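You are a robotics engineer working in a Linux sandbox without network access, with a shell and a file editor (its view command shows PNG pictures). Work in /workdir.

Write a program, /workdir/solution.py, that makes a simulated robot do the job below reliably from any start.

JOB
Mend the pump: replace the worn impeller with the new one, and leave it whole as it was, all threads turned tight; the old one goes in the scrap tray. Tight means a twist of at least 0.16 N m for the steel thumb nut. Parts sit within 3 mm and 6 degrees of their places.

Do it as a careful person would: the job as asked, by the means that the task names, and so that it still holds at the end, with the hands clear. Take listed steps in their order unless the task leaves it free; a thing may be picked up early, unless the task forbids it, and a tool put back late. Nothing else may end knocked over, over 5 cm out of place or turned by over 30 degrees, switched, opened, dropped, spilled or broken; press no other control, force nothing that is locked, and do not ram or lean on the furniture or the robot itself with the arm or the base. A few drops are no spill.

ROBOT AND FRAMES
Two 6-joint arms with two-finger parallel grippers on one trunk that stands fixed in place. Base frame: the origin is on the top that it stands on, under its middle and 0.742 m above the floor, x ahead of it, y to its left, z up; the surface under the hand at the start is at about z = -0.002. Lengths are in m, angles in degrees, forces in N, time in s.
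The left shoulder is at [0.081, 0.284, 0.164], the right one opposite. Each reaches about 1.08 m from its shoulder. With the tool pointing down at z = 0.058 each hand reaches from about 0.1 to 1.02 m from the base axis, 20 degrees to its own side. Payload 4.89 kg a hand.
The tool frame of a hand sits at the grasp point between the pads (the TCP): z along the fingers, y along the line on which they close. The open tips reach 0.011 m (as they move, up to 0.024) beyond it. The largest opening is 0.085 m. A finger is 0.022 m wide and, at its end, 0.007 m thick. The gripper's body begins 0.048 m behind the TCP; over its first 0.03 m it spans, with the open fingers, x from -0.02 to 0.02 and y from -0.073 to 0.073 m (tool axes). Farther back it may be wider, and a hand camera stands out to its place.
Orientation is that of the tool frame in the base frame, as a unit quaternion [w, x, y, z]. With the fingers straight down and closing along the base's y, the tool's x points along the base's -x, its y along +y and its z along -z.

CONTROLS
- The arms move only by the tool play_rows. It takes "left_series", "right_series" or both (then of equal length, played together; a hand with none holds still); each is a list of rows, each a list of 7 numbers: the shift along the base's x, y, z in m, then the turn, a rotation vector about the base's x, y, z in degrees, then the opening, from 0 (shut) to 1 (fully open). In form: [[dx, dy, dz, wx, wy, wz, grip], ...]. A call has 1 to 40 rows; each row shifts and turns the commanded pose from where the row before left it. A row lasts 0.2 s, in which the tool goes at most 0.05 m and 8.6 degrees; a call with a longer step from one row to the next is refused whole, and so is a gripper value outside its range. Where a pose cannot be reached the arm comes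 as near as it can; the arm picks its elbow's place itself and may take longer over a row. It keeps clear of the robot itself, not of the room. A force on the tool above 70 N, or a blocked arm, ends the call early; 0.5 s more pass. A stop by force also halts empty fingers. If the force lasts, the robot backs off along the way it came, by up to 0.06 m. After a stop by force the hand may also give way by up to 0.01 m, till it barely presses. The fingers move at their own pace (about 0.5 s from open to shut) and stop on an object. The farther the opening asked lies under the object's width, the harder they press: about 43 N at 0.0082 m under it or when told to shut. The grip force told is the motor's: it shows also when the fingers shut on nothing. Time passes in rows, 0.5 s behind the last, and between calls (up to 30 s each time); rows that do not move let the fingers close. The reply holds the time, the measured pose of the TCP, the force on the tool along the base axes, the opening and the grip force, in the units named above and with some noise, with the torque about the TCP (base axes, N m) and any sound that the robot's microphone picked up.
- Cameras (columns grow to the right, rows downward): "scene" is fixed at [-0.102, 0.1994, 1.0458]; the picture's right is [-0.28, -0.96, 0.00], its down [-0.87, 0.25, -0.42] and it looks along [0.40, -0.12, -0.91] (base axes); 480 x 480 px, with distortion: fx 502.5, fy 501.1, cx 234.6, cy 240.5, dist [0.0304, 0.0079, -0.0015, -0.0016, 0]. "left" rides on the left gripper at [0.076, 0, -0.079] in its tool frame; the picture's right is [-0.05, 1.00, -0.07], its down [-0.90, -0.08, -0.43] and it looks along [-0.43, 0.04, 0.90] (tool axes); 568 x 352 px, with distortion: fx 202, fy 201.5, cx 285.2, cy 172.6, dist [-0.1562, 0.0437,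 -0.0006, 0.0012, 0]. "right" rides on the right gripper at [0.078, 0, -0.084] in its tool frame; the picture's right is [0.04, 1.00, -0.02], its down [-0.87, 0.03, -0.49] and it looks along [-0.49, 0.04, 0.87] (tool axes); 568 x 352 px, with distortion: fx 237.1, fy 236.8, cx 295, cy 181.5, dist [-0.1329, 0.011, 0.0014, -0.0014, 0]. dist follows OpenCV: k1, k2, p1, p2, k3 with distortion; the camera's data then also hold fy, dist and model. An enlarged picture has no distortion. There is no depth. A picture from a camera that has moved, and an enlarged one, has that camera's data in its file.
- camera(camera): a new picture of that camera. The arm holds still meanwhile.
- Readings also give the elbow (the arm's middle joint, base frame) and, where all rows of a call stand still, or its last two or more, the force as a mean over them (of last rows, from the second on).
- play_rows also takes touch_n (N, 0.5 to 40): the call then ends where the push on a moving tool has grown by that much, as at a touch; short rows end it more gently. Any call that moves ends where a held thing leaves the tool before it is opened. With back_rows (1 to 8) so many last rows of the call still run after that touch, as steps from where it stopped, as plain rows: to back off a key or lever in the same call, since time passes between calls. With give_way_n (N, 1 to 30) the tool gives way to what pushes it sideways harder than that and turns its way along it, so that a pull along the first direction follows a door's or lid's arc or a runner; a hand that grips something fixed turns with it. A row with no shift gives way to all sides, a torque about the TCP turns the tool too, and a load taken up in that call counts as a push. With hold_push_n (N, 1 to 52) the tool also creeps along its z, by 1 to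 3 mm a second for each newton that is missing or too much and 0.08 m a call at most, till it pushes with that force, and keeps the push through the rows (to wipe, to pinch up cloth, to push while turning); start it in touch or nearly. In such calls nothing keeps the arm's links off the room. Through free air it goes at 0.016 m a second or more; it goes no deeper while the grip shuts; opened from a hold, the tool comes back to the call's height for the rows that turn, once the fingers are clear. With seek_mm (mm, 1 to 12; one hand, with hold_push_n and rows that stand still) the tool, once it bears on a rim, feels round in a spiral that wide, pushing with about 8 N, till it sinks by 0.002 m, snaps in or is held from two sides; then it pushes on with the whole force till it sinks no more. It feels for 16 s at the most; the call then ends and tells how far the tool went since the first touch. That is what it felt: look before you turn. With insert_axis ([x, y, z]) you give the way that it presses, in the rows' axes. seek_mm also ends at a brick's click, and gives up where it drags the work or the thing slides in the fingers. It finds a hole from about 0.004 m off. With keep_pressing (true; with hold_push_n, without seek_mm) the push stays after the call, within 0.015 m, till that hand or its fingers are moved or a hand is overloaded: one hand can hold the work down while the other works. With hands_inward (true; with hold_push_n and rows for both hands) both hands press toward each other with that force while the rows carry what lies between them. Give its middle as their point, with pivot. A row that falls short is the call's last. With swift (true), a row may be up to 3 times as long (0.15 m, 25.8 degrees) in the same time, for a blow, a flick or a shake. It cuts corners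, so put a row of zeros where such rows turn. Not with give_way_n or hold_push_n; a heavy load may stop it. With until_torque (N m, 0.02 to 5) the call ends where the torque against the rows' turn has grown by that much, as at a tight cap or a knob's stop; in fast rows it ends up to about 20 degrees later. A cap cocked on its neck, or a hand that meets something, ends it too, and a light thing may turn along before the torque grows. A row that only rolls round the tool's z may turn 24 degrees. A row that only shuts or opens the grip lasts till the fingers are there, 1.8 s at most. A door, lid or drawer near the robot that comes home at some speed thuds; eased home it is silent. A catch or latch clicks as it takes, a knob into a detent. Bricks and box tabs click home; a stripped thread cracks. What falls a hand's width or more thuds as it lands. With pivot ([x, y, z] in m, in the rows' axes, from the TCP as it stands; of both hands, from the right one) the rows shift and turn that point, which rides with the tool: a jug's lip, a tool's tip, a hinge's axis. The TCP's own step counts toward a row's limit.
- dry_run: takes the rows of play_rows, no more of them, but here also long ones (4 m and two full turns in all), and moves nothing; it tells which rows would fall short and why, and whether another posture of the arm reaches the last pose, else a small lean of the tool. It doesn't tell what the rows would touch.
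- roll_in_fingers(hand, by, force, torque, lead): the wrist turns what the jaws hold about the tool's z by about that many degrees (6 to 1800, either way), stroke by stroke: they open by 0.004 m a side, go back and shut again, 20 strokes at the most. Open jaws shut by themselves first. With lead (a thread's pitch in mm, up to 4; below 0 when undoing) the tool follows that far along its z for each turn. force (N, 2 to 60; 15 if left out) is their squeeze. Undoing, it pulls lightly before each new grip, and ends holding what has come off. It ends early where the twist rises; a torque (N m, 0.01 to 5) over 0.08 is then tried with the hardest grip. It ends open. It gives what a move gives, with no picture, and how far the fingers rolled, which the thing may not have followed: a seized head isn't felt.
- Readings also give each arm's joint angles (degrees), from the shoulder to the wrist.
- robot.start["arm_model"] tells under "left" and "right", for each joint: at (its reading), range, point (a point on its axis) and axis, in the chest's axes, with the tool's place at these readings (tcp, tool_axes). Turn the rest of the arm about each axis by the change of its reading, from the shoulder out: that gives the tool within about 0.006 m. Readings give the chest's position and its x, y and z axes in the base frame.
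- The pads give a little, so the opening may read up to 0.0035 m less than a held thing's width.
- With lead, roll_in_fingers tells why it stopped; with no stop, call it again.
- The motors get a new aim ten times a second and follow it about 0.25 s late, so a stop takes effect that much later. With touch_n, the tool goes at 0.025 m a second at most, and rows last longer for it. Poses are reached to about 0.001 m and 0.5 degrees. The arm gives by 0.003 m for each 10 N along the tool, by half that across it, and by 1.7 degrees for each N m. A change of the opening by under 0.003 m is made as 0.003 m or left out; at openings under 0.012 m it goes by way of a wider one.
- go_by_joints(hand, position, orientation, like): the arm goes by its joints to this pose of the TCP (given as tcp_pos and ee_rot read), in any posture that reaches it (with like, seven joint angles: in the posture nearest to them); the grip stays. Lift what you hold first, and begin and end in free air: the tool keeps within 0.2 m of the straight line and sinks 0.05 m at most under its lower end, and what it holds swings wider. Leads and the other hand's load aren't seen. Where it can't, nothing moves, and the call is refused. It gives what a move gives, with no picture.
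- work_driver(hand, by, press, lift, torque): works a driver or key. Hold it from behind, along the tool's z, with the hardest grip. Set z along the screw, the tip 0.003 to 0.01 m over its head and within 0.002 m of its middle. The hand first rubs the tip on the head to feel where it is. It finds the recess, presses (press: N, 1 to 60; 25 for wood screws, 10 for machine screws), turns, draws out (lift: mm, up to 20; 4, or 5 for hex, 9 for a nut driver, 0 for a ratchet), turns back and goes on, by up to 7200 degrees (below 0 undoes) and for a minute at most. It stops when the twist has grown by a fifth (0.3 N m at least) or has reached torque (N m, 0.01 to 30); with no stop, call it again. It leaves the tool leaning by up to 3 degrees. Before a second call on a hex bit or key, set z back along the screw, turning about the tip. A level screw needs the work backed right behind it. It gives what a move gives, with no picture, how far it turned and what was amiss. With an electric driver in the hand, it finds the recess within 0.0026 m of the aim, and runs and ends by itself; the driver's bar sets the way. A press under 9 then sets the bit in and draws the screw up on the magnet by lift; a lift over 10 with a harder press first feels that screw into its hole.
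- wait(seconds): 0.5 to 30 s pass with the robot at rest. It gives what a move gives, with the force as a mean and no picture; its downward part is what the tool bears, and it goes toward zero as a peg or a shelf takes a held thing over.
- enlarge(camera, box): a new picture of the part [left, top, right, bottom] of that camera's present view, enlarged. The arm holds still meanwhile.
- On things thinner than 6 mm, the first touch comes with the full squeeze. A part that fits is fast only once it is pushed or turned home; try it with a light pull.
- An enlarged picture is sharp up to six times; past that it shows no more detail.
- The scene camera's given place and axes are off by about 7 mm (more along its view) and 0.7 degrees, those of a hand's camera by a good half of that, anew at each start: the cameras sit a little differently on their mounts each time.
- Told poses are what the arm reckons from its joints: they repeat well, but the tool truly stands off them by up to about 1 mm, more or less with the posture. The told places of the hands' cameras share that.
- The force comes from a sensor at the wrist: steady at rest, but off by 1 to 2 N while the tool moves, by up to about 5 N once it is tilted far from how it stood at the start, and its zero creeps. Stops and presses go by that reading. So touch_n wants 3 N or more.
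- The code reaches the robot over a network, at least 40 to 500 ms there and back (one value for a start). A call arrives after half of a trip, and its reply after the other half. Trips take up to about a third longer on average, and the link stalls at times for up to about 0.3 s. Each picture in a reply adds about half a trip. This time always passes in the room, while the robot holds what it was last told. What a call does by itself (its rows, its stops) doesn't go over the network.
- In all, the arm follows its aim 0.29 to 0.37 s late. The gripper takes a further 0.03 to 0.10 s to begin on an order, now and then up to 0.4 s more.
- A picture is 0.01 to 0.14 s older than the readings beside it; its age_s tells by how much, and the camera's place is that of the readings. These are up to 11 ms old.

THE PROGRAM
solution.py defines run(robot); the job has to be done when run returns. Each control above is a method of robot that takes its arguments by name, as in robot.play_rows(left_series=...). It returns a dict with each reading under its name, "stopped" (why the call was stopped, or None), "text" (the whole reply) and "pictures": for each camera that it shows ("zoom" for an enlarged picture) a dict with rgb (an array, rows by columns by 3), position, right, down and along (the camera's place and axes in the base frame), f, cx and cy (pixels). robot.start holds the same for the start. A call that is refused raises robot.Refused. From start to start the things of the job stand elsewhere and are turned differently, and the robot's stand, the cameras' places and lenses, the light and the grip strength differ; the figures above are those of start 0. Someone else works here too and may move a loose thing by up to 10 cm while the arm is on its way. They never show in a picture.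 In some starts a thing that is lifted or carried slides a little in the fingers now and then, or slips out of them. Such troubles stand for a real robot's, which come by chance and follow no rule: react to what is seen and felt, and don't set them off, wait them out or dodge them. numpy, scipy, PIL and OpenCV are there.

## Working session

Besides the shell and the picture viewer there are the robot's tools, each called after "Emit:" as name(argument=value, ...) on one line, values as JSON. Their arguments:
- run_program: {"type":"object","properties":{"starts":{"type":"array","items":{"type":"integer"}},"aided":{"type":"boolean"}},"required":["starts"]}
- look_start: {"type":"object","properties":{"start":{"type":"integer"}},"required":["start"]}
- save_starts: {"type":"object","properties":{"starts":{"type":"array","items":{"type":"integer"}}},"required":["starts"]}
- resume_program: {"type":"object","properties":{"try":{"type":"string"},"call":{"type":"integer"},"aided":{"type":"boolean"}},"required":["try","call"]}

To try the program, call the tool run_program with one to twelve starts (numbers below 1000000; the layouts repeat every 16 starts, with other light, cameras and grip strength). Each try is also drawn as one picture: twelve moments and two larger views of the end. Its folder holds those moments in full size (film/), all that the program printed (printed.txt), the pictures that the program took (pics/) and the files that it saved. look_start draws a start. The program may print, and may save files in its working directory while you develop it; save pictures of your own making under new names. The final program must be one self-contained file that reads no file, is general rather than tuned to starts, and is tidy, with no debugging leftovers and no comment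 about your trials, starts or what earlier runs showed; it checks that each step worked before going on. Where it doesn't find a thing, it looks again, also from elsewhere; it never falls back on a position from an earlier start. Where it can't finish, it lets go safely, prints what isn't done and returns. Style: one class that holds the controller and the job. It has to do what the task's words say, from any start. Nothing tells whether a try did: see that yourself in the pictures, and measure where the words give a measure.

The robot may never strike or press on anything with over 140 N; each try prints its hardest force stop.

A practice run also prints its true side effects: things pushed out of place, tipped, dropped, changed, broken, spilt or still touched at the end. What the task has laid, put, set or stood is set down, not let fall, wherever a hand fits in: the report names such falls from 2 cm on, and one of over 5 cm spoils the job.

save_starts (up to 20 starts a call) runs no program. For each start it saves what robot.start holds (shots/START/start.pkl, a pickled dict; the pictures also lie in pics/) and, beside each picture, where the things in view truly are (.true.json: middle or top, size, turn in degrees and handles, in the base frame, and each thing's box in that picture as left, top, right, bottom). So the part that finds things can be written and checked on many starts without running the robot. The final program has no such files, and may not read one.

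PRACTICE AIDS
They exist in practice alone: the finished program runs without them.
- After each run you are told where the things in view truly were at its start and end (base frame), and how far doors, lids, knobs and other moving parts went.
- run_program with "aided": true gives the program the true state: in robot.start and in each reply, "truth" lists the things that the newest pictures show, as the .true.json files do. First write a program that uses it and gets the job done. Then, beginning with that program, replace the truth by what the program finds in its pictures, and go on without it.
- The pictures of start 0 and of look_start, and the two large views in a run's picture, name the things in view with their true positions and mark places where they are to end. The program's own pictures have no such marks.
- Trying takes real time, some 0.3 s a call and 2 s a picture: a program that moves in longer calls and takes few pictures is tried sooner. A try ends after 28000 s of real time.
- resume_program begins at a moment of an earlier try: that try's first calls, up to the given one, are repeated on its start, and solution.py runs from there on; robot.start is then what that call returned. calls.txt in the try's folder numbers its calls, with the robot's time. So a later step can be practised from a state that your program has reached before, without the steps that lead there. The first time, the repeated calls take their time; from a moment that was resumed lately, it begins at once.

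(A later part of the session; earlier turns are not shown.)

```bash
cd /workdir && sed -n 930,1360p my/sol.py; cat my/harness.py; cat mk.sh; cat lg
```

```text
        for ahead, aside, z, turn, nod in ((0, -0.04, 0.33, 90, 15), (0, 0, 0.31, 200, 0), (0, 0.05, 0.2, 195, 0),
                                           (0.05, 0, 0.2, 120, 0), (0, 0.04, 0.2, 90, -10),
                                           (0.03, -0.02, 0.21, 70, 25), (0.03, 0.04, 0.2, 30, 0)):
            middle = nuts.mean(0)
            pose = pose_at([middle[0] + ahead, middle[1] + SIDE[self.hand] * aside, z], self.outward(turn), nod)
            if not self.reaches(pose):
                continue
            self.move(pose, still=3)
            scale = apart(nuts, middle).mean() / STUD_CIRCLE
            reach = 0.016 if len(sightings) < 9 else 0.006
            for index, nut in enumerate(nuts):
                raw = self.snap(nut, 0.012 + reach)
                picture = remounted(raw, self.mount_error[self.hand])
                face = find_face(picture, nut, SHAPES["nut"]["rings"], scale, reach, 0.08)
                if face.score > 0.4 and face.fit > 0.45:
                    sightings.append((index, raw, (face.centre - picture["position"]) @ camera_axes(picture)))
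            if sightings:
                self.mount_error[self.hand], nuts, miss = fit_mount(sightings, nuts)
        if len(sightings) >= 12 and miss < 0.0003:
            self.measured[self.hand] = nuts

    def measure_pump(self):
        """Measures the pump with both hands, as each reckons places a little differently; gives its housing."""
        nuts, overhead = self.find_pump()
        finder = self.hand
        for _ in SIDE:
            self.change_hand()
            self.calibrate(nuts)
        if not self.measured:
            raise LookupError("the pump cannot be measured well enough")
        if self.hand not in self.measured:
            self.change_hand()
        self.studs = self.measured[self.hand]
        self.axis = self.studs.mean(0)
        self.scale = apart(self.studs, self.axis).mean() / STUD_CIRCLE
        self.bench = self.studs[:, 2].min() - STUD_TOP * self.scale
        self.map_bench()
        housing = self.add_part("housing", "housing", "pump")
        if self.sight(housing):
            self.bench = housing.top[2] - housing.seat
        ears = np.array([angle_of(stud - self.axis) for stud in self.studs])
        self.pump_yaw = housing.yaw = ear_opposite_outlet(remounted(overhead, self.mount_error[finder]), housing.top,
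                                                          self.scale, ears[0] + wrap(ears - ears[0], 120).mean())
        return housing

    def add_part(self, name, kind, place, stud=None):
        shape = SHAPES[kind]
        sizes = {key: np.array(shape[key]) * self.scale for key in shape if key not in ("flats", "rings")}
        part = SimpleNamespace(name=name, kind=kind, place=place, stud=stud, flats=shape["flats"],
                               rings=shape["rings"], yaw=self.pump_yaw, **sizes)
        part.top = self.home(part)
        self.parts.append(part)
        return part

    def home(self, part):
        """Where the middle of a part's top is when it is fitted."""
        return at_height(self.axis if part.stud is None else self.studs[part.stud], self.bench + part.seat)

    # ------------------------------------------------------------ taking and setting down

    def yaws(self, first, period, near=None):
        """The yaws of a series that the wrist can take, the nearest to a given or else a handy one first."""
        near = self.outward(70) if near is None else near
        yaws = near + wrap(first - near, period) + period * np.arange(-14, 15)
        return sorted(yaws[np.abs(yaws - self.outward(85)) <= 140], key=lambda yaw: abs(yaw - near))

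    def grip_pose(self, part, top, yaw, nod=0.0):
        pose = pose_at(top + UP * (0.011 * abs(np.sin(np.radians(nod))) - part.depth), yaw, nod)
        return shifted(pose, -tip_reach(part.width) * axes_of(pose)[:, 2])

    def descend(self, pose, part, short):
        """Comes down to just short of a pose, feeling for anything in the way."""
        above = at_height(pose, max(pose[2] + part.depth + 0.01, self.bench + 0.07))
        self.travel(above)
        if self.lower(pose[2] + short, 5, step=0.004):
            self.move(above)
            self.survey()
            raise LookupError(f"something is in the way of the {part.name}")

    def reach_round(self, part, pose):
        """Brings the open fingers down on both sides of a part."""
        self.jaws[self.hand] = part.width + 2 * FINGER_GAP
        self.descend(pose, part, 0.001)
        self.settle(pose)

    def close_on(self, part):
        self.grip(0)
        if not 0.84 * part.width - 0.002 < self.opening() < part.width + 0.003:
            self.grip(part.width + 2 * FINGER_GAP)
            raise LookupError(f"the fingers did not close on the {part.name}")
        self.now_holding(part)

    def now_holding(self, part):
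        """Notes how a part that has just been gripped sits in the fingers."""
        pose, face = self.pose(), self.face_of(part, part.top, 0.005) if part.kind != "cap" else None
        self.held, part.place, part.pinch = part, "hand", self.opening()
        part.size = face.size if face else None
        part.offset = axes_of(pose).T @ ((face.centre if face else part.top) - pose[:3]) * [1, bool(face), 1]
        part.twist = part.yaw - pose[3]
        part.nod = 5 * round(pose[4:] @ bearing(pose[3] - 90)[:2] / 5)

    def holding_pose(self, top, yaw):
        """The pose that brings the held part, upright, with its top to a place."""
        pose = pose_at(top, yaw, self.held.nod)
        return shifted(pose, -axes_of(pose) @ self.held.offset)

    def held_top(self):
        pose = self.pose()
        return pose[:3] + axes_of(pose) @ self.held.offset

    def still_square(self, part):
        """Allows for the held part's sliding down in the fingers; tells whether it did nothing worse."""
        if not part.size:
            return True
        self.play(still=1)
        pose, top = self.pose(), self.held_top()
        face = self.face_of(part, top, 0.008)
        if not face:
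            return False
        eye = face.ray[0]
        farther = apart(top, eye) / apart(face.centre, eye)
        slid = eye + farther * (face.centre - eye)
        part.offset = axes_of(pose).T @ (slid - pose[:3])
        return apart(slid, top) < 0.0007 and abs(face.size * farther - part.size) < 0.012

    def let_go(self, place):
        part = self.held
        part.top, part.yaw, part.place = self.held_top(), self.pose()[3] + part.twist, place
        self.held = None
        self.grip(part.width + 2 * FINGER_GAP)
        self.move(shifted(self.pose(), UP * (part.depth + 0.03)), step=0.012)

    def grips(self, part, near):
        """Poses at which this hand can take a standing part: upright, square and in view first, then any that fits."""
        heights = self.obstacles(0.006, part)
        for skew in (0, part.flats / 2):
            top = part.top + UP * 0.001 * bool(skew)
            for nod in (0, 10, -10, 20, -20, 35, -35):
                yaws = self.yaws(part.yaw + 90 + skew, part.flats, near)
                poses = sorted((self.grip_pose(part, top, yaw, nod) for yaw in yaws),
                               key=lambda pose: not self.free_view(heights, pose, top))
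                yield from self.workable(poses, part, part.width + 2 * FINGER_GAP, (0.012, 0.006, 0.003))

    def pick_up(self, part, near=None):
        """Takes a part that has just been found on the bench; tells whether it is held squarely."""
        pose = next(self.grips(part, near), None)
        if pose is None:
            self.hand_over(f"the {part.name} is out of reach")
        self.reach_round(part, pose)
        in_sight = self.free_view(self.obstacles(0.006, part), pose, part.top)
        if in_sight:
            face = self.face_of(part, part.top, 0.004)
            if not face or apart(face.centre, part.top) > 0.002:
                raise LookupError(f"the {part.name} has been moved")
            part.top = meeting_point(part.rays + [face.ray])
        self.close_on(part)
        self.move(shifted(self.aim[self.hand], UP * 0.02), step=0.008)
        return in_sight and not part.nod and part.pinch > part.width - 0.003

    def parking(self, part, shared=False):
        """A pose at which this hand can stand a part on the bare bench, or None."""
        room = ndimage.distance_transform_edt(self.bare & (self.obstacles(0, part) == -1)) * CELL - part.radius
        handy = (room > 0.012) & (CELLS[..., 0] > 0.1) & (np.abs(CELLS[..., 1]) < 0.42)
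        for hand in SIDE if shared else [self.hand]:
            handy &= apart(CELLS, self.base[hand]) > 0.25
            handy &= (SIDE[hand] * CELLS[..., 1] > -0.1) | (CELLS[..., 0] > 0.22)
        cost = np.where(handy, apart(CELLS, self.home(part)) + 8 * np.maximum(0.033 - room, 0), np.inf)[::5, ::5].ravel()
        spots = cells_at(self.bench + part.height)[::5, ::5].reshape(-1, 3)
        spots = spots[np.argsort(cost)[:min(np.isfinite(cost).sum(), 150)]]
        yaws = sorted(self.yaws(self.outward(60), 30)[:8], key=lambda yaw: abs(yaw - self.aim[self.hand][3]))
        poses = [self.holding_pose(spot, yaw) if self.held else self.grip_pose(part, spot, yaw)
                 for spot in spots for yaw in yaws]
        return next(self.workable(poses, part, part.width + 2 * FINGER_GAP, (0.018, 0.009)), None)

    def set_down(self, pose, place):
        """Lowers the held part till it stands, and lets go of it."""
        part = self.held
        self.descend(pose, part, 0.012)
        if not self.lower(pose[2] - 0.008, 4):
            raise RuntimeError(f"there is nothing under the {part.name} to stand it on")
        self.let_go(place)
        part.top = at_height(part.top, self.bench + part.height + (TRAY_FLOOR if place == "tray" else 0))

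    def put_aside(self, shared=False):
        pose = self.parking(self.held, shared)
        if pose is None and shared:
            pose = self.parking(self.held)
        if pose is None:
            raise RuntimeError(f"there is no room to set the {self.held.name} down")
        self.set_down(pose, "bench")

    def tray_pose(self, part):
        """A pose at which this hand can stand a part in the tray, leaning it if it must."""
        if not self.tray:
            self.survey(0.04)
        if not self.tray:
            self.hand_over("the scrap tray cannot be found")
        middle = at_height(self.tray[0], self.bench + TRAY_FLOOR + part.height)
        poses = []
        for lean in (0, 12, -12, 24):
            for share in (0, 0.5, -0.5, 1, -1):
                for yaw in self.yaws(self.tray[1], 90):
                    spare = TRAY_HALF[round((yaw - self.tray[1]) / 90) % 2] - part.radius - 0.009
                    top = middle + share * spare * bearing(yaw) + UP * 0.012 * abs(np.radians(lean))
                    poses.append(self.grip_pose(part, top, yaw, lean + (part.nod if self.held else 0)))
        pose = next(self.workable(poses, part, part.width + 2 * FINGER_GAP, (0.003, 0)), None)
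        if pose is None:
            self.hand_over("the scrap tray is out of reach")
        return pose

    # ------------------------------------------------------------ taking the pump apart

    def sweep(self):
        """The yaws between which the wrist rolls a nut, with the camera turned away from the trunk."""
        return sorted([self.outward(48), self.outward(205)])

    def check_turning_room(self, nut):
        low, high = (self.grip_pose(nut, self.home(nut), yaw) for yaw in self.sweep())
        if not self.reaches(*self.route(low), high):
            self.hand_over(f"the {nut.name}'s stud is out of reach")

    def roll(self, way, force, torque):
        reply = self.call("roll_in_fingers", hand=self.hand, by=way * 1800, force=force, torque=torque,
                          lead=way * THREAD_PITCH_MM)
        self.aim[self.hand], self.jaws[self.hand] = self.pose(), self.opening()
        return reply["stopped"] or ""

    def unscrew(self, nut):
        self.check_turning_room(nut)
        pose = self.grip_pose(nut, at_height(self.home(nut), nut.top[2]), self.sweep()[0])
        self.reach_round(nut, pose)
        for _ in range(7):
            if "come off" in self.roll(-1, 30, 0.8):
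                self.jaws[self.hand] = 0
                nut.top = at_height(pose[:3], nut.top[2]) + self.pose()[:3] - pose[:3]
                self.now_holding(nut)
                self.play(shifted(self.aim[self.hand], UP * 0.02), step=0.003)
                return
            self.settle(at_height(pose, min(self.pose()[2], pose[2] + THREAD_LENGTH)))
        raise LookupError(f"the {nut.name} does not come off")

    def pull_off(self, part):
        """Grips a part of the pump, with the fingers between the studs, and draws it straight up."""
        part.top = self.home(part)
        self.reach_round(part, self.first_in_reach(
            [self.grip_pose(part, part.top, yaw) for yaw in self.yaws(self.pump_yaw, 60)], part))
        self.close_on(part)
        if self.play(shifted(self.aim[self.hand], UP * 0.04), step=0.002):
            self.relax()
            self.let_go("pump")
            raise LookupError(f"the {part.name} does not come off")

    def remove(self, part):
        """Takes a part off the pump and stands it on the bench."""
        if part.place == "lost":
            self.find(part)
        if part.place == "pump":
            if self.parking(part) is None:
                self.hand_over(f"there is no room to set the {part.name} down")
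            (self.unscrew if part.kind == "nut" else self.pull_off)(part)
        if part.place == "hand":
            self.put_aside()

    def scrap(self, part):
        """Takes the worn impeller off the pump and stands it in the tray."""
        if part.place in ("lost", "bench"):
            self.find(part)
            if part.place == "bench" and self.tray and outside_tray(part.top, *self.tray) < 0.006 - part.radius:
                part.place = "tray"
                return
        if part.place == "pump":
            self.tray_pose(part)
            self.pull_off(part)
        elif part.place == "bench":
            self.pick_up(part)
        self.set_down(self.tray_pose(part), "tray")
        picture = self.look(part.top, 0.06)
        around = part.top - UP * part.height + (part.radius + 0.004) * bearing(self.pose()[3] + np.arange(-60, 60.0))
        if np.median(sample(redness(picture), picture, around[None])) < 0.4:
            part.place = "lost"
            raise LookupError(f"the {part.name} is not in the tray")

    # ------------------------------------------------------------ building it up

    def fetch(self, part, near=None):
        """Takes a part squarely in the hand; tells whether it is held, and not on the pump already."""
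        if part.place in ("lost", "bench"):
            self.find(part)
        if part.place == "bench" and not self.pick_up(part, near):
            self.put_aside(shared=True)
            raise LookupError(f"the {part.name} cannot be gripped squarely")
        return part.place == "hand"

    def slip_over(self, part, tip, yaws, push):
        """Guides the held part over its shaft or studs, which it meets with its top at tip, and pushes it down."""
        home = self.home(part)
        yaw = self.first_in_reach([self.holding_pose(home, yaw) for yaw in yaws], part)[3]
        self.travel(self.holding_pose(at_height(home, tip + 0.014), yaw))
        if not self.still_square(part):
            self.put_aside()
            raise LookupError(f"the {part.name} has slid in the fingers")
        if part.kind == "housing":
            yaw -= self.ear_error(part)
        entry, seated = (self.holding_pose(top, yaw) for top in (at_height(home, tip), home))
        self.settle(shifted(entry, UP * 0.004), 0.0003, step=0.003)
        self.lower(seated[2] - 0.004, 5, step=0.0008)
        self.feed(seated[2] - 0.002, push)
        if self.pose()[2] > entry[2] - 0.003:
            self.play(still=10, hold_push_n=push, seek_mm=3)
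            self.relax()
            self.feed(seated[2] - 0.002, push)
        if self.pose()[2] > entry[2] - 0.003:
            self.play(shifted(entry, UP * 0.012), step=0.002)
            self.put_aside()
            raise LookupError(f"the {part.name} does not go on")

    def press_home(self, part, opening):
        """Presses on a part's top with the fingertips, and feels whether it then sits as low as it should."""
        home = self.home(part)
        pose = self.first_in_reach([pose_at(home + UP * (tip_reach(opening) + 0.03), yaw)
                                    for yaw in self.yaws(self.pump_yaw, 60)], part)
        self.travel(pose)
        self.grip(opening)
        self.settle(pose)
        if self.lower(pose[2] - 0.036, 5, step=0.002):
            self.play(still=20, hold_push_n=PRESS_N)
            self.move(shifted(pose, -UP * 0.02 * (self.pose()[2] < pose[2] - 0.025)), step=0.01)
            self.lower(pose[2] - 0.036, 5)
        part.top = at_height(home, self.pose()[2] - tip_reach(opening))
        self.move(pose, step=0.01)
        if part.top[2] < home[2] - 0.003:
            part.place = "lost"
            raise LookupError(f"the {part.name} is not on the pump")
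        if part.top[2] > home[2] + 0.0018:
            raise LookupError(f"the {part.name} does not go home")

    def check_seat(self, part):
        """Makes sure that a part sits as low as it should."""
        home = self.home(part)
        part.top = home + UP * 0.002
        if not self.sight(part):
            part.place = "lost"
            raise LookupError(f"the {part.name} is not on the pump")
        if part.top[2] > home[2] + 0.0015:
            raise LookupError(f"the {part.name} does not go home")

    def fit_impeller(self, part):
        if self.fetch(part):
            self.slip_over(part, self.height(SHAFT_TOP) + part.height, self.yaws(self.pump_yaw, 60), 38)
            self.let_go("pump")
        self.press_home(part, 0.0095)

    def fit_cap(self, part):
        if self.fetch(part):
            self.slip_over(part, self.height(SHAFT_TOP) + part.height, self.yaws(self.pump_yaw, 60), 12)
            self.let_go("pump")
        self.press_home(part, 0.002)

    def fit_housing(self, part):
        if self.fetch(part):
            self.slip_over(part, self.height(STUD_TOP + EAR_DEPTH + EAR_THICKNESS),
                           self.yaws(self.pump_yaw - part.twist, 360), 15)
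            self.let_go("pump")
        self.check_seat(part)

    def ear_error(self, part):
        """How much farther the held housing is turned than was thought, by its hole nearest the camera."""
        top, ear = self.held_top(), self.pose()[3] + wrap(part.twist, 120)
        guess = top + self.scale * (STUD_CIRCLE * bearing(ear) - UP * EAR_DEPTH)
        hole = find_face(self.look(guess, 0.012), guess, EAR_HOLE, self.scale, 0.005, 0.15)
        return wrap(angle_of(hole.centre - top) - ear) if hole.score > 0.4 else 0.0

    def fit_nut(self, nut):
        self.check_turning_room(nut)
        if self.fetch(nut, self.sweep()[1]):
            self.slip_over(nut, self.height(STUD_TOP) + nut.height, self.sweep()[1:], 6)
            nut.top, nut.place, self.held = self.held_top(), "pump", None
        else:
            self.reach_round(nut, self.grip_pose(nut, at_height(self.home(nut), nut.top[2]), self.sweep()[1]))
        self.tighten(nut)
        self.check_seat(nut)

    def tighten(self, nut):
        pose = self.grip_pose(nut, self.home(nut), self.sweep()[1])
        for _ in range(6):
            if "torque asked" in self.roll(1, 20, TIGHT_NM):
                self.move(shifted(self.pose(), UP * 0.03), step=0.012)
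                return
            self.settle(at_height(pose, max(self.pose()[2], pose[2])))
        raise LookupError(f"the {nut.name} does not tighten")

    # ------------------------------------------------------------ the job

    def attempt(self, step, *arguments):
        for tries_left in reversed(range(5)):
            try:
                return step(*arguments)
            except LookupError as trouble:
                print("retry", trouble)
                if not tries_left:
                    raise RuntimeError(trouble) from trouble

    def mend(self):
        self.hand = "left"
        self.change_hand()
        housing = self.attempt(self.measure_pump)
        nuts = [self.add_part("thumb nut", "nut", "pump", stud) for stud in range(3)]
        cap = self.add_part("shaft cap", "cap", "pump")
        worn = self.add_part("worn impeller", "impeller", "pump")
        new = self.add_part("new impeller", "impeller", "unseen")
        self.attempt(self.find, new)
        for part in (*nuts, housing, cap):
            self.attempt(self.remove, part)
        self.attempt(self.scrap, worn)
        self.attempt(self.fit_impeller, new)
        self.attempt(self.fit_cap, cap)
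        self.attempt(self.fit_housing, housing)
        for nut in nuts:
            self.attempt(self.fit_nut, nut)
        self.stand_back()


def run(robot):
    PumpRepair(robot).mend()


# ======================= development harness =======================
import pickle as _pk, traceback as _tb, time as _time, sys as _sys, functools as _ft, inspect as _insp
np.set_printoptions(precision=4, suppress=True, linewidth=200)
_LOG = []; _PICS = []; _STATE = dict(n=0, t=0, T={}, depth=0)
def _log(*a): _LOG.append('%4d %6.1f ' % (_STATE['n'], _STATE['t']) + ' ' * _STATE['depth'] + ' '.join(str(x) for x in a))
def _brief(x):
    if isinstance(x, SimpleNamespace):
        if hasattr(x, 'name'): return f'<{x.name} {x.place} {x.top} y{x.yaw:.1f}>'
        if hasattr(x, 'score'): return f'<face s{x.score:.2f} f{x.fit:.2f} z{x.size:.4f} {x.centre}>'
    if isinstance(x, dict): return '<pic>'
    if isinstance(x, (tuple, list)): return '(' + ', '.join(_brief(y) for y in x[:6]) + ')'
    if isinstance(x, np.ndarray): return str(x).replace('\n', '') if x.size < 20 else '<arr>'
    if isinstance(x, (float, np.floating)): return '%.4f' % x
    return str(x)[:120]
class _Spy:
    def __init__(s, r): s._r = r; s.start = r.start; s.Refused = r.Refused; s.job = None
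    def __getattr__(s, name):
        f = getattr(s._r, name)
        def g(**k):
            r = f(**k); _STATE['n'] += 1; _STATE['t'] = r.get('time_s', _STATE['t']); h = s.job.hand
            ex = [l.split('; the commanded')[0].replace(' (%s hand)' % h, '').replace('the force on the tool changed by as much as was asked', 'touch') for l in r['text'].split('\n') if l and not l.startswith(('left_', 'right_', 'left joints', 'right joints', 'chest', 'time_s'))]
            if name in ('enlarge', 'camera'):
                p = dict(list(r['pictures'].values())[0]); p['rgb'] = cv2.imencode('.png', p['rgb'])[1]
                _PICS.append(dict(n=_STATE['n'], pic=p, err=s.job.mount_error[h].copy(), pose=s.job.pose(), hand=h, truth=r.get('truth'), tag=[fr.function for fr in _insp.stack(0)[1:12] if fr.function not in ('w', 'snap', 'look')], scale=s.job.scale))
                d = {}
                for o in r.get('truth') or []:
                    if 'centre' in o and o['name'] != 'leaflet': d.setdefault(o['name'], []).append((tuple(o['centre']), o['yaw'], o['tilt']))
                for n, v in d.items():
                    old = _STATE['T'].setdefault(n, [])
                    for o in v:
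                        if o not in old[-6:]: old.append(o); _log('  TRUE', n, *o, 'rel', ((np.array(o[0]) - s.job.pose()[:3]) * 1e3).round(1))
            elif name == 'dry_run':
                if 'short' in r['text']: _log('  . dry', r['text'][:130])
            else:
                el = r[h + '_elbow']; pp = s.job.__class__.pose(SimpleNamespace(readings=r, hand=h)); de = arm_joints(pp, s.job.base[h], SIDE[h])[-1] - el
                if abs(de[1]) > 0.015 or abs(el[1]) > s.job.bench_end[h] + 0.085: _log('ELBOW', el, de, s.job.bench_end)
                o = {a: b for a, b in k.items() if not a.endswith('_series') and a != 'hand'}
                _log('  .', name[:4], len(k.get(h + '_series', [])), o or '', s.job.__class__.pose(SimpleNamespace(readings=r, hand=h))[:4], 'F', r[h + '_force'], 'Tz', r[h + '_wrist_torque'][2], 'o', r[h + '_opening'], 'g', r[h + '_grasp_force'], ex or '')
            return r
        return g
def _wrap(f, name, enter):
    @_ft.wraps(f)
    def w(*a, **k):
        args = ', '.join(_brief(x) for x in a if not isinstance(x, PumpRepair))
        if enter: _log('>', name, args); _STATE['depth'] += 1
        try: r = f(*a, **k)
        except Exception as e:
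            _STATE['depth'] -= enter; _log('!!', name, repr(e)); raise
        _STATE['depth'] -= enter
        parts = [_brief(x) for x in a if isinstance(x, SimpleNamespace) and hasattr(x, 'name')]
        if r is not None or parts: _log('<', name, _brief(r) if r is not None else '', *parts[:1] if enter else '')
        return r
    return w
_QUIET = set('__init__ call pose opening force outward rows path play check_hold move settle grip lower reaches height obstacles clearance route travel snap look eye_pose pictures empty_at sweep grip_yaws grip_pose holding_pose held_top add_part now_holding roll face_of home yaws descend in_tray check_turning_room reach_round relax close_on let_go attempt first_in_reach'.split()) | set(globals().get('_MORE_QUIET', []))
for _n, _f in list(vars(PumpRepair).items()):
    if _insp.isfunction(_f) and _n not in _QUIET and not _insp.isgeneratorfunction(_f): setattr(PumpRepair, _n, _wrap(_f, _n, 1))
for _n in [n for n in list(globals()) if n.startswith('find_') or n in ('fit_mount', 'fit_held')]: globals()[_n] = _wrap(globals()[_n], _n, 0)
_att = PumpRepair.attempt
def _attempt(job, step, *a):
    _SAVED[_STATE['n']] = _pk.dumps({k: v for k, v in vars(job).items() if k not in ('robot', 'views', 'readings')})
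    return _att(job, step, *a)
PumpRepair.attempt = _attempt; _SAVED = {}
def _restore(job, run, n):
    d = _pk.load(open(f'/workdir/runs/{run}/d.pkl', 'rb')); vars(job).update(_pk.loads(d['saved'][n])); _STATE['n'] = n
def print(*a): _log('PRINT', *a)
def run(robot):
    spy = _Spy(robot); t0 = _time.process_time(); w0 = _time.time()
    if 'arm_model' not in spy.start or not all(h in spy.start.get('pictures', {}) for h in SIDE):
        s0 = _pk.load(open('/workdir/shots/0/start.pkl', 'rb')); spy.start = dict(s0, **{k: v for k, v in robot.start.items() if k != 'pictures'})
    job = spy.job = PumpRepair(spy)
    try: globals().get('_experiment', PumpRepair.mend)(job)
    except Exception: _log(_tb.format_exc()); _sys.stdout.write(_tb.format_exc().strip().split('\n')[-1][:150] + '\n')
    _log('cpu', _time.process_time() - t0, 'wall', _time.time() - w0)
    _sys.stdout.write('\n'.join(' '.join(l.replace('PRINT ', '').replace('retry the', '').split())[:100] for l in _LOG if 'PRINT' in l)[-500:])
    open('log.txt', 'w').write('\n'.join(_LOG) + '\n')
    _pk.dump(dict(log=_PICS, saved=_SAVED), open('d.pkl', 'wb'))
#!/bin/sh
cd /workdir && cat my/sol.py my/harness.py $@ > solution.py && python3 -c "import solution"
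#!/bin/sh
# lg run from to [width]
awk -v a=$2 -v b=$3 '$1+0>=a && $1+0<=b' /workdir/runs/$1/log.txt | sed -e 's/   */ /g' -e 's/\[ /[/g' -e 's/steel thumb nut/nut/' -e 's/thumb nut/nut/' | cut -c1-${4:-170}
```

```bash
cd /workdir && ls; ls runs | tail -20; ls my; cat my/ed.py; cat my/offline.py; cat my/drops.py; cat my/t24.py; cat my/x_drop.py
```

```text
lg
mk.sh
my
pics
runs
shots
solution.py
start0
017_start1
017_start11
017_start3
017_start4
017_start6
018_start4
019_start1
020_start6
021_start0
021_start1
021_start2
021_start3
021_start4
021_start6
022_start12
022_start13
022_start15
022_start5
022_start8
022_start9
base.py
c1.py
dev.py
drops.py
e.py
e21.py
e22.py
e23.py
e24.py
e25.py
e26.py
e27.py
e28.py
e29.py
e30.py
ed.py
harness.py
m.png
m2.png
mont.py
obs.pkl
offline.py
pm.py
scenes0.png
scenes1.png
sol.py
sol_v1.py
sol_v2.py
sol_v3.py
t1.py
t2.py
t20.py
t21.py
t22.py
t23.py
t24.py
t25.py
t26.py
t3.py
t4.py
t5.py
t6.py
t7.py
t8.py
tab.py
v.py
x_drop.py
x_hand.py
x_probe.py
x_scan.py
import re
class Ed:
    def __init__(s,f='/workdir/my/sol.py'): s.f=f; s.s=open(f).read()
    def rep(s,a,b):
        assert s.s.count(a)==1,(s.s.count(a),a); s.s=s.s.replace(a,b)
    def span(s,name):
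        m=list(re.finditer(r'^( *)def %s\('%name,s.s,re.M)); assert len(m)==1,(name,len(m)); m=m[0]; ind=len(m.group(1))
        e=re.compile(r'\n+(?= {0,%d}[^ \n)])'%ind).search(s.s,m.end())
        return m.start(),(e.start() if e else len(s.s)-1)+1,ind
    def fn(s,name,text):
        a,b,ind=s.span(name)
        s.s=s.s[:a]+text.strip('\n')+'\n'+s.s[b:] if text else s.s[:a]+s.s[b:].lstrip('\n')
    def after(s,name,text):
        a,b,ind=s.span(name); s.s=s.s[:b]+('\n' if ind else '\n\n')+text.strip('\n')+'\n'+s.s[b:]
    def save(s): open(s.f,'w').write(s.s)
if __name__=='__main__':
    import sys; e=Ed()
    for n in sys.argv[1:]: a,b,_=e.span(n); print(e.s[a:b])
import sys; sys.path.insert(0,'/workdir/my')
from dev import *
import sol; from sol import *
def job_from(run, hand='right', upto=None):
    D=load(run); L=D['log']
    j=PumpRepair.__new__(PumpRepair)
    sv=[e for e in L if 'survey' in e['tag']][:8]
    pics=[e['pic'] for e in sv]
    j.views=[(e['hand'],*v) for e,v in zip(sv,zip(pics,bench_masks(pics)))]
    j.mount_error={'left':np.zeros(6),'right':np.zeros(6)}; j.mount_error[L[-1]['hand']]=L[-1]['err']
    j.hand=L[-1]['hand']; j.scale=L[-1]['scale']; j.parts=[]; j.held=None
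    j.base={'left':np.array([0.06,0.42,0]),'right':np.array([0.06,-0.42,0])}
    T={}
    for e in L[:8]:
        for o in e['truth'] or []: T.setdefault(o['name'],o)
    c=np.array(T['shaft cap']['centre']); j.axis=c; j.bench=T['new impeller']['centre'][2]-0.008*j.scale
    j.studs=c+0.055*j.scale*bearing(T['shaft cap']['yaw']+90+np.array([0,120,240.]))
    j.bench_end={'left':.49,'right':.49}; j.map_bench(); return j,L
import pickle,glob,cv2,numpy as np
def load_drops():
    D=[]
    for f in sorted(glob.glob('/workdir/runs/*/drops.pkl')):
        for d in pickle.load(open(f,'rb')):
            d['run']=f.split('/')[3]
            for p in d['pics']: p['rgb']=cv2.imdecode(p['rgb'],1)
            D.append(d)
    return D
def tile(ims,cols):
    ims=ims+[0*ims[0]]*(-len(ims)%cols)
    cv2.imwrite('/workdir/my/m.png',np.vstack([np.hstack(ims[i:i+cols]) for i in range(0,len(ims),cols)])[...,::-1])
if __name__=='__main__':
    from sol import *
    ims=[]
    for i,d in enumerate(load_drops()):
        for p in d['pics'][:1]:
            c=np.array(d['truth']['centre']); u,v=project(p,c); h=(0.07 if 'hous' in d['name'] else 0.032 if d['name'] in('new','worn') else 0.022)/pixel_size(p,c)
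            im=cv2.resize(cv2.getRectSubPix(p['rgb'],(int(2*h),)*2,(u,v)),(190,190)); cv2.putText(im,f"{i} t{d['truth']['tilt']} n{len(d['pics'])}",(2,14),0,0.5,(255,255,0),1); ims.append(im)
    tile(ims,8)
from drops import *; from sol import *; import time,sys
from multiprocessing import Pool
cv2.setNumThreads(1)
def mk(d):
    kind={'new':'impeller','worn':'impeller'}.get(d['name'],d['name'])
    return SimpleNamespace(kind=kind,**{k:(np.array(v)*d['scale'] if k not in('flats','rings') else v) for k,v in SHAPES[kind].items()})
def draw(d,part,m,a,k=0,size=190):
    p=d['pics'][k]; c=np.array(d['truth']['centre']); u,v=project(p,c); h=(0.07 if 'hous' in d['name'] else 0.032 if d['name'] in('new','worn') else 0.02)/pixel_size(p,c)
    im=cv2.resize(cv2.getRectSubPix(p['rgb'],(int(2*h),)*2,(u,v)),(size,size)); im=np.uint8((im/255.)**0.7*255)
    f=frame_along(m-p['position']); o,_=outline(part,f@a)
    for q in (project(p,m+o@f[:2])-(u,v))*size/int(2*h)+size/2:
        if 0<=q.min() and q.max()<size: im[int(q[1]),int(q[0])]=(0,255,255)
    return im
def one(i,other=None):
    d=D[i]; part=mk(dict(d,name=other or d['name'])); t=time.time(); g=d['guess']; z0=d['bench'] if g[2]<0.05 else d['bench']+0.07*d['scale']
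    st=part.body[:,0].max()/7
    places=np.vstack([level_grid(at_height(g,z),0.016,st).reshape(-1,3) for z in z0+np.arange(0.8*min(part.height/2,st*7),max(part.height/2,st*7)+0.008,st)])
    s,m,a=find_lying(d['pics'][:3],part,places)
    im=draw(d,part,m,a); cv2.putText(im,f"{i} {d['truth']['tilt']}/{np.degrees(np.arccos(a[2])):.0f} s{s:.2f} {time.time()-t:.0f}s",(2,14),0,0.5,(255,255,0),1)
    print(f"{i} {d['name']} {other or ''} {d['truth']['tilt']}/{np.degrees(np.arccos(a[2])):.0f} s{s:.2f} d{np.linalg.norm(m-d['truth']['centre'])*1e3:.1f} {time.time()-t:.0f}s",end=' | ',flush=True)
    return im
D=[d for d in load_drops() if len(d['pics'])>1]
if __name__=='__main__':
    with Pool(2) as P: tile(P.map(one,range(len(D))),8)
    print('NEG')
    with Pool(2) as P: P.starmap(one,[(4,'nut'),(4,'cap'),(5,'nut'),(5,'cap'),(6,'nut'),(14,'nut'),(20,'nut'),(7,'cap'),(19,'cap'),(2,'cap'),(19,'new'),(7,'new'),(6,'new'),(21,'housing')])
def _shoot(job, name, near, label):
    job.play(still=5)
    job.move(at_height(job.aim[job.hand], 0.25)); job.travel(job.eye_pose(at_height(near + 0.03 * bearing(job.outward(90)), 0.42), job.outward(90), 15))
    r = job.robot.camera(camera=job.hand)
    c = [o for o in r["truth"] if name in o["name"] and tuple(o["centre"]) not in _SEEN and min(apart(np.array(o["centre"]), job.studs)) > 0.003]
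    if not c: print("unseen", name); return
    o = min(c, key=lambda o: apart(np.array(o["centre"]), near)); _SEEN.append(tuple(o["centre"]))
    g = np.array(o["centre"]) + np.random.uniform(-0.008, 0.008, 3) * [1, 1, 0]; pics = []
    parts, job.parts = job.parts, [p for p in job.parts if p.kind == "nut" and p.place == "pump"]
    for _ in job.vantages(g + UP * 0.01, job.outward(60)):
        p = job.look(g, 0.075 if "hous" in name else 0.045); pics.append(dict(p, rgb=cv2.imencode('.png', p['rgb'])[1]))
        if len(pics) == 4: break
    job.parts = parts
    _OUT.append(dict(name=name, truth=o, guess=g, pics=pics, scale=job.scale, bench=job.bench, axis=job.axis)); _pk.dump(_OUT, open("drops.pkl", "wb"))
_SEEN = []; _OUT = []
def _drop(job, part, name, where, nod):
    p = pose_at(where, job.outward(90), nod)
    job.move(at_height(job.aim[job.hand], 0.2), at_height(pose_at(where, job.outward(90)), 0.2), at_height(p, 0.2)); job.play(p, step=0.004, touch_n=5)
    job.held = None; part.place = "lost"; job.grip(part.width + 0.012)
    job.move(at_height(job.aim[job.hand], 0.25), pose_at(at_height(where, 0.25), job.outward(90)))
    _shoot(job, name, where, name)
def _experiment(job):
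    np.random.seed(int(abs(job.aim["left"][0]) * 1e4))
    job.hand = "left"; job.change_hand()
    housing = job.attempt(job.measure_pump)
    nuts = [job.add_part("thumb nut", "nut", "pump", stud) for stud in range(3)]
    cap = job.add_part("shaft cap", "cap", "pump"); worn = job.add_part("worn impeller", "impeller", "pump"); new = job.add_part("new impeller", "impeller", "unseen")
    job.attempt(job.find, new)
    def over(r, z): return at_height(job.axis + r * bearing(np.random.uniform(0, 360)), job.height(z))
    def go(part, name, where, nod):
        try:
            if not job.held: job.attempt(job.fetch, part)
            _drop(job, part, name, at_height(part.top, job.bench + where) if np.isscalar(where) else where, nod)
        except LookupError as e: print(e)
    for nut in nuts: job.attempt(job.remove, nut)
    go(nuts[0], "nut", 0.05, np.random.uniform(40, 60))
    go(nuts[1], "nut", at_height(job.axis + 0.049 * job.scale * bearing(job.pump_yaw + np.random.choice([-60, 60])), job.height(0.13)), 0)
    job.attempt(job.remove, housing); job.attempt(job.remove, cap)
    go(nuts[2], "nut", over(0.03, 0.17), 10)
    if np.random.rand() < 0.5: go(cap, "cap", over(0.02, 0.16), 10)
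    else: go(cap, "cap", 0.08, 55)
    job.attempt(job.remove, worn)
    go(worn, "worn", over(0.02, 0.17), 0)
    go(new, "new", over(0.07, 0.18), 30)
    go(housing, "housing", 0.1, 55)
```

View /workdir/start0/pics/000_scene.png

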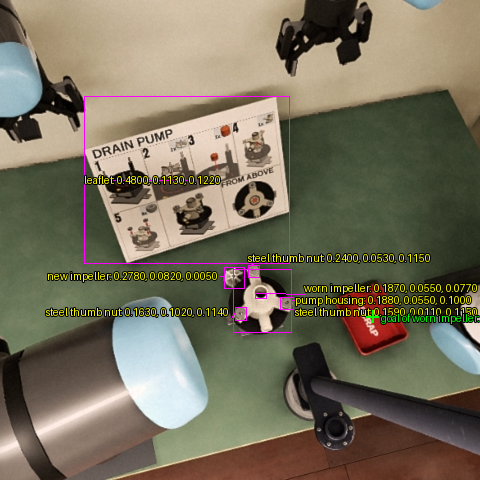

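```bash
cd /workdir && tail -qn1 runs/021_*/log.txt runs/022_*/log.txt; ./mk.sh; nproc; free -g
```

```text
 279  759.6 cpu 14.685394596 wall 609.5212638378143
 488  592.0 cpu 29.084362931 wall 504.1582193374634
 355  877.9 cpu 15.445636996 wall 743.9084820747375
 596 1728.2 cpu 22.587644648999998 wall 1444.5891826152802
 565 1737.2 cpu 20.585898672 wall 1391.6591312885284
 281  915.4 cpu 14.927693504 wall 778.6683075428009
 190  676.0 cpu 10.556475355 wall 552.575676202774
 191  722.7 cpu 10.944598727 wall 542.6922609806061
 566 1130.6 cpu 25.899900515000002 wall 869.6856923103333
 458 1070.5 cpu 20.211831205 wall 807.2990875244141
 478 1257.4 cpu 20.560725023 wall 941.8621299266815
 492 1213.0 cpu 21.522328479 wall 902.682320356369
2
               total        used        free      shared  buff/cache   available
Mem:               3           0           3           0           0           3
Swap:              0           0           0
```

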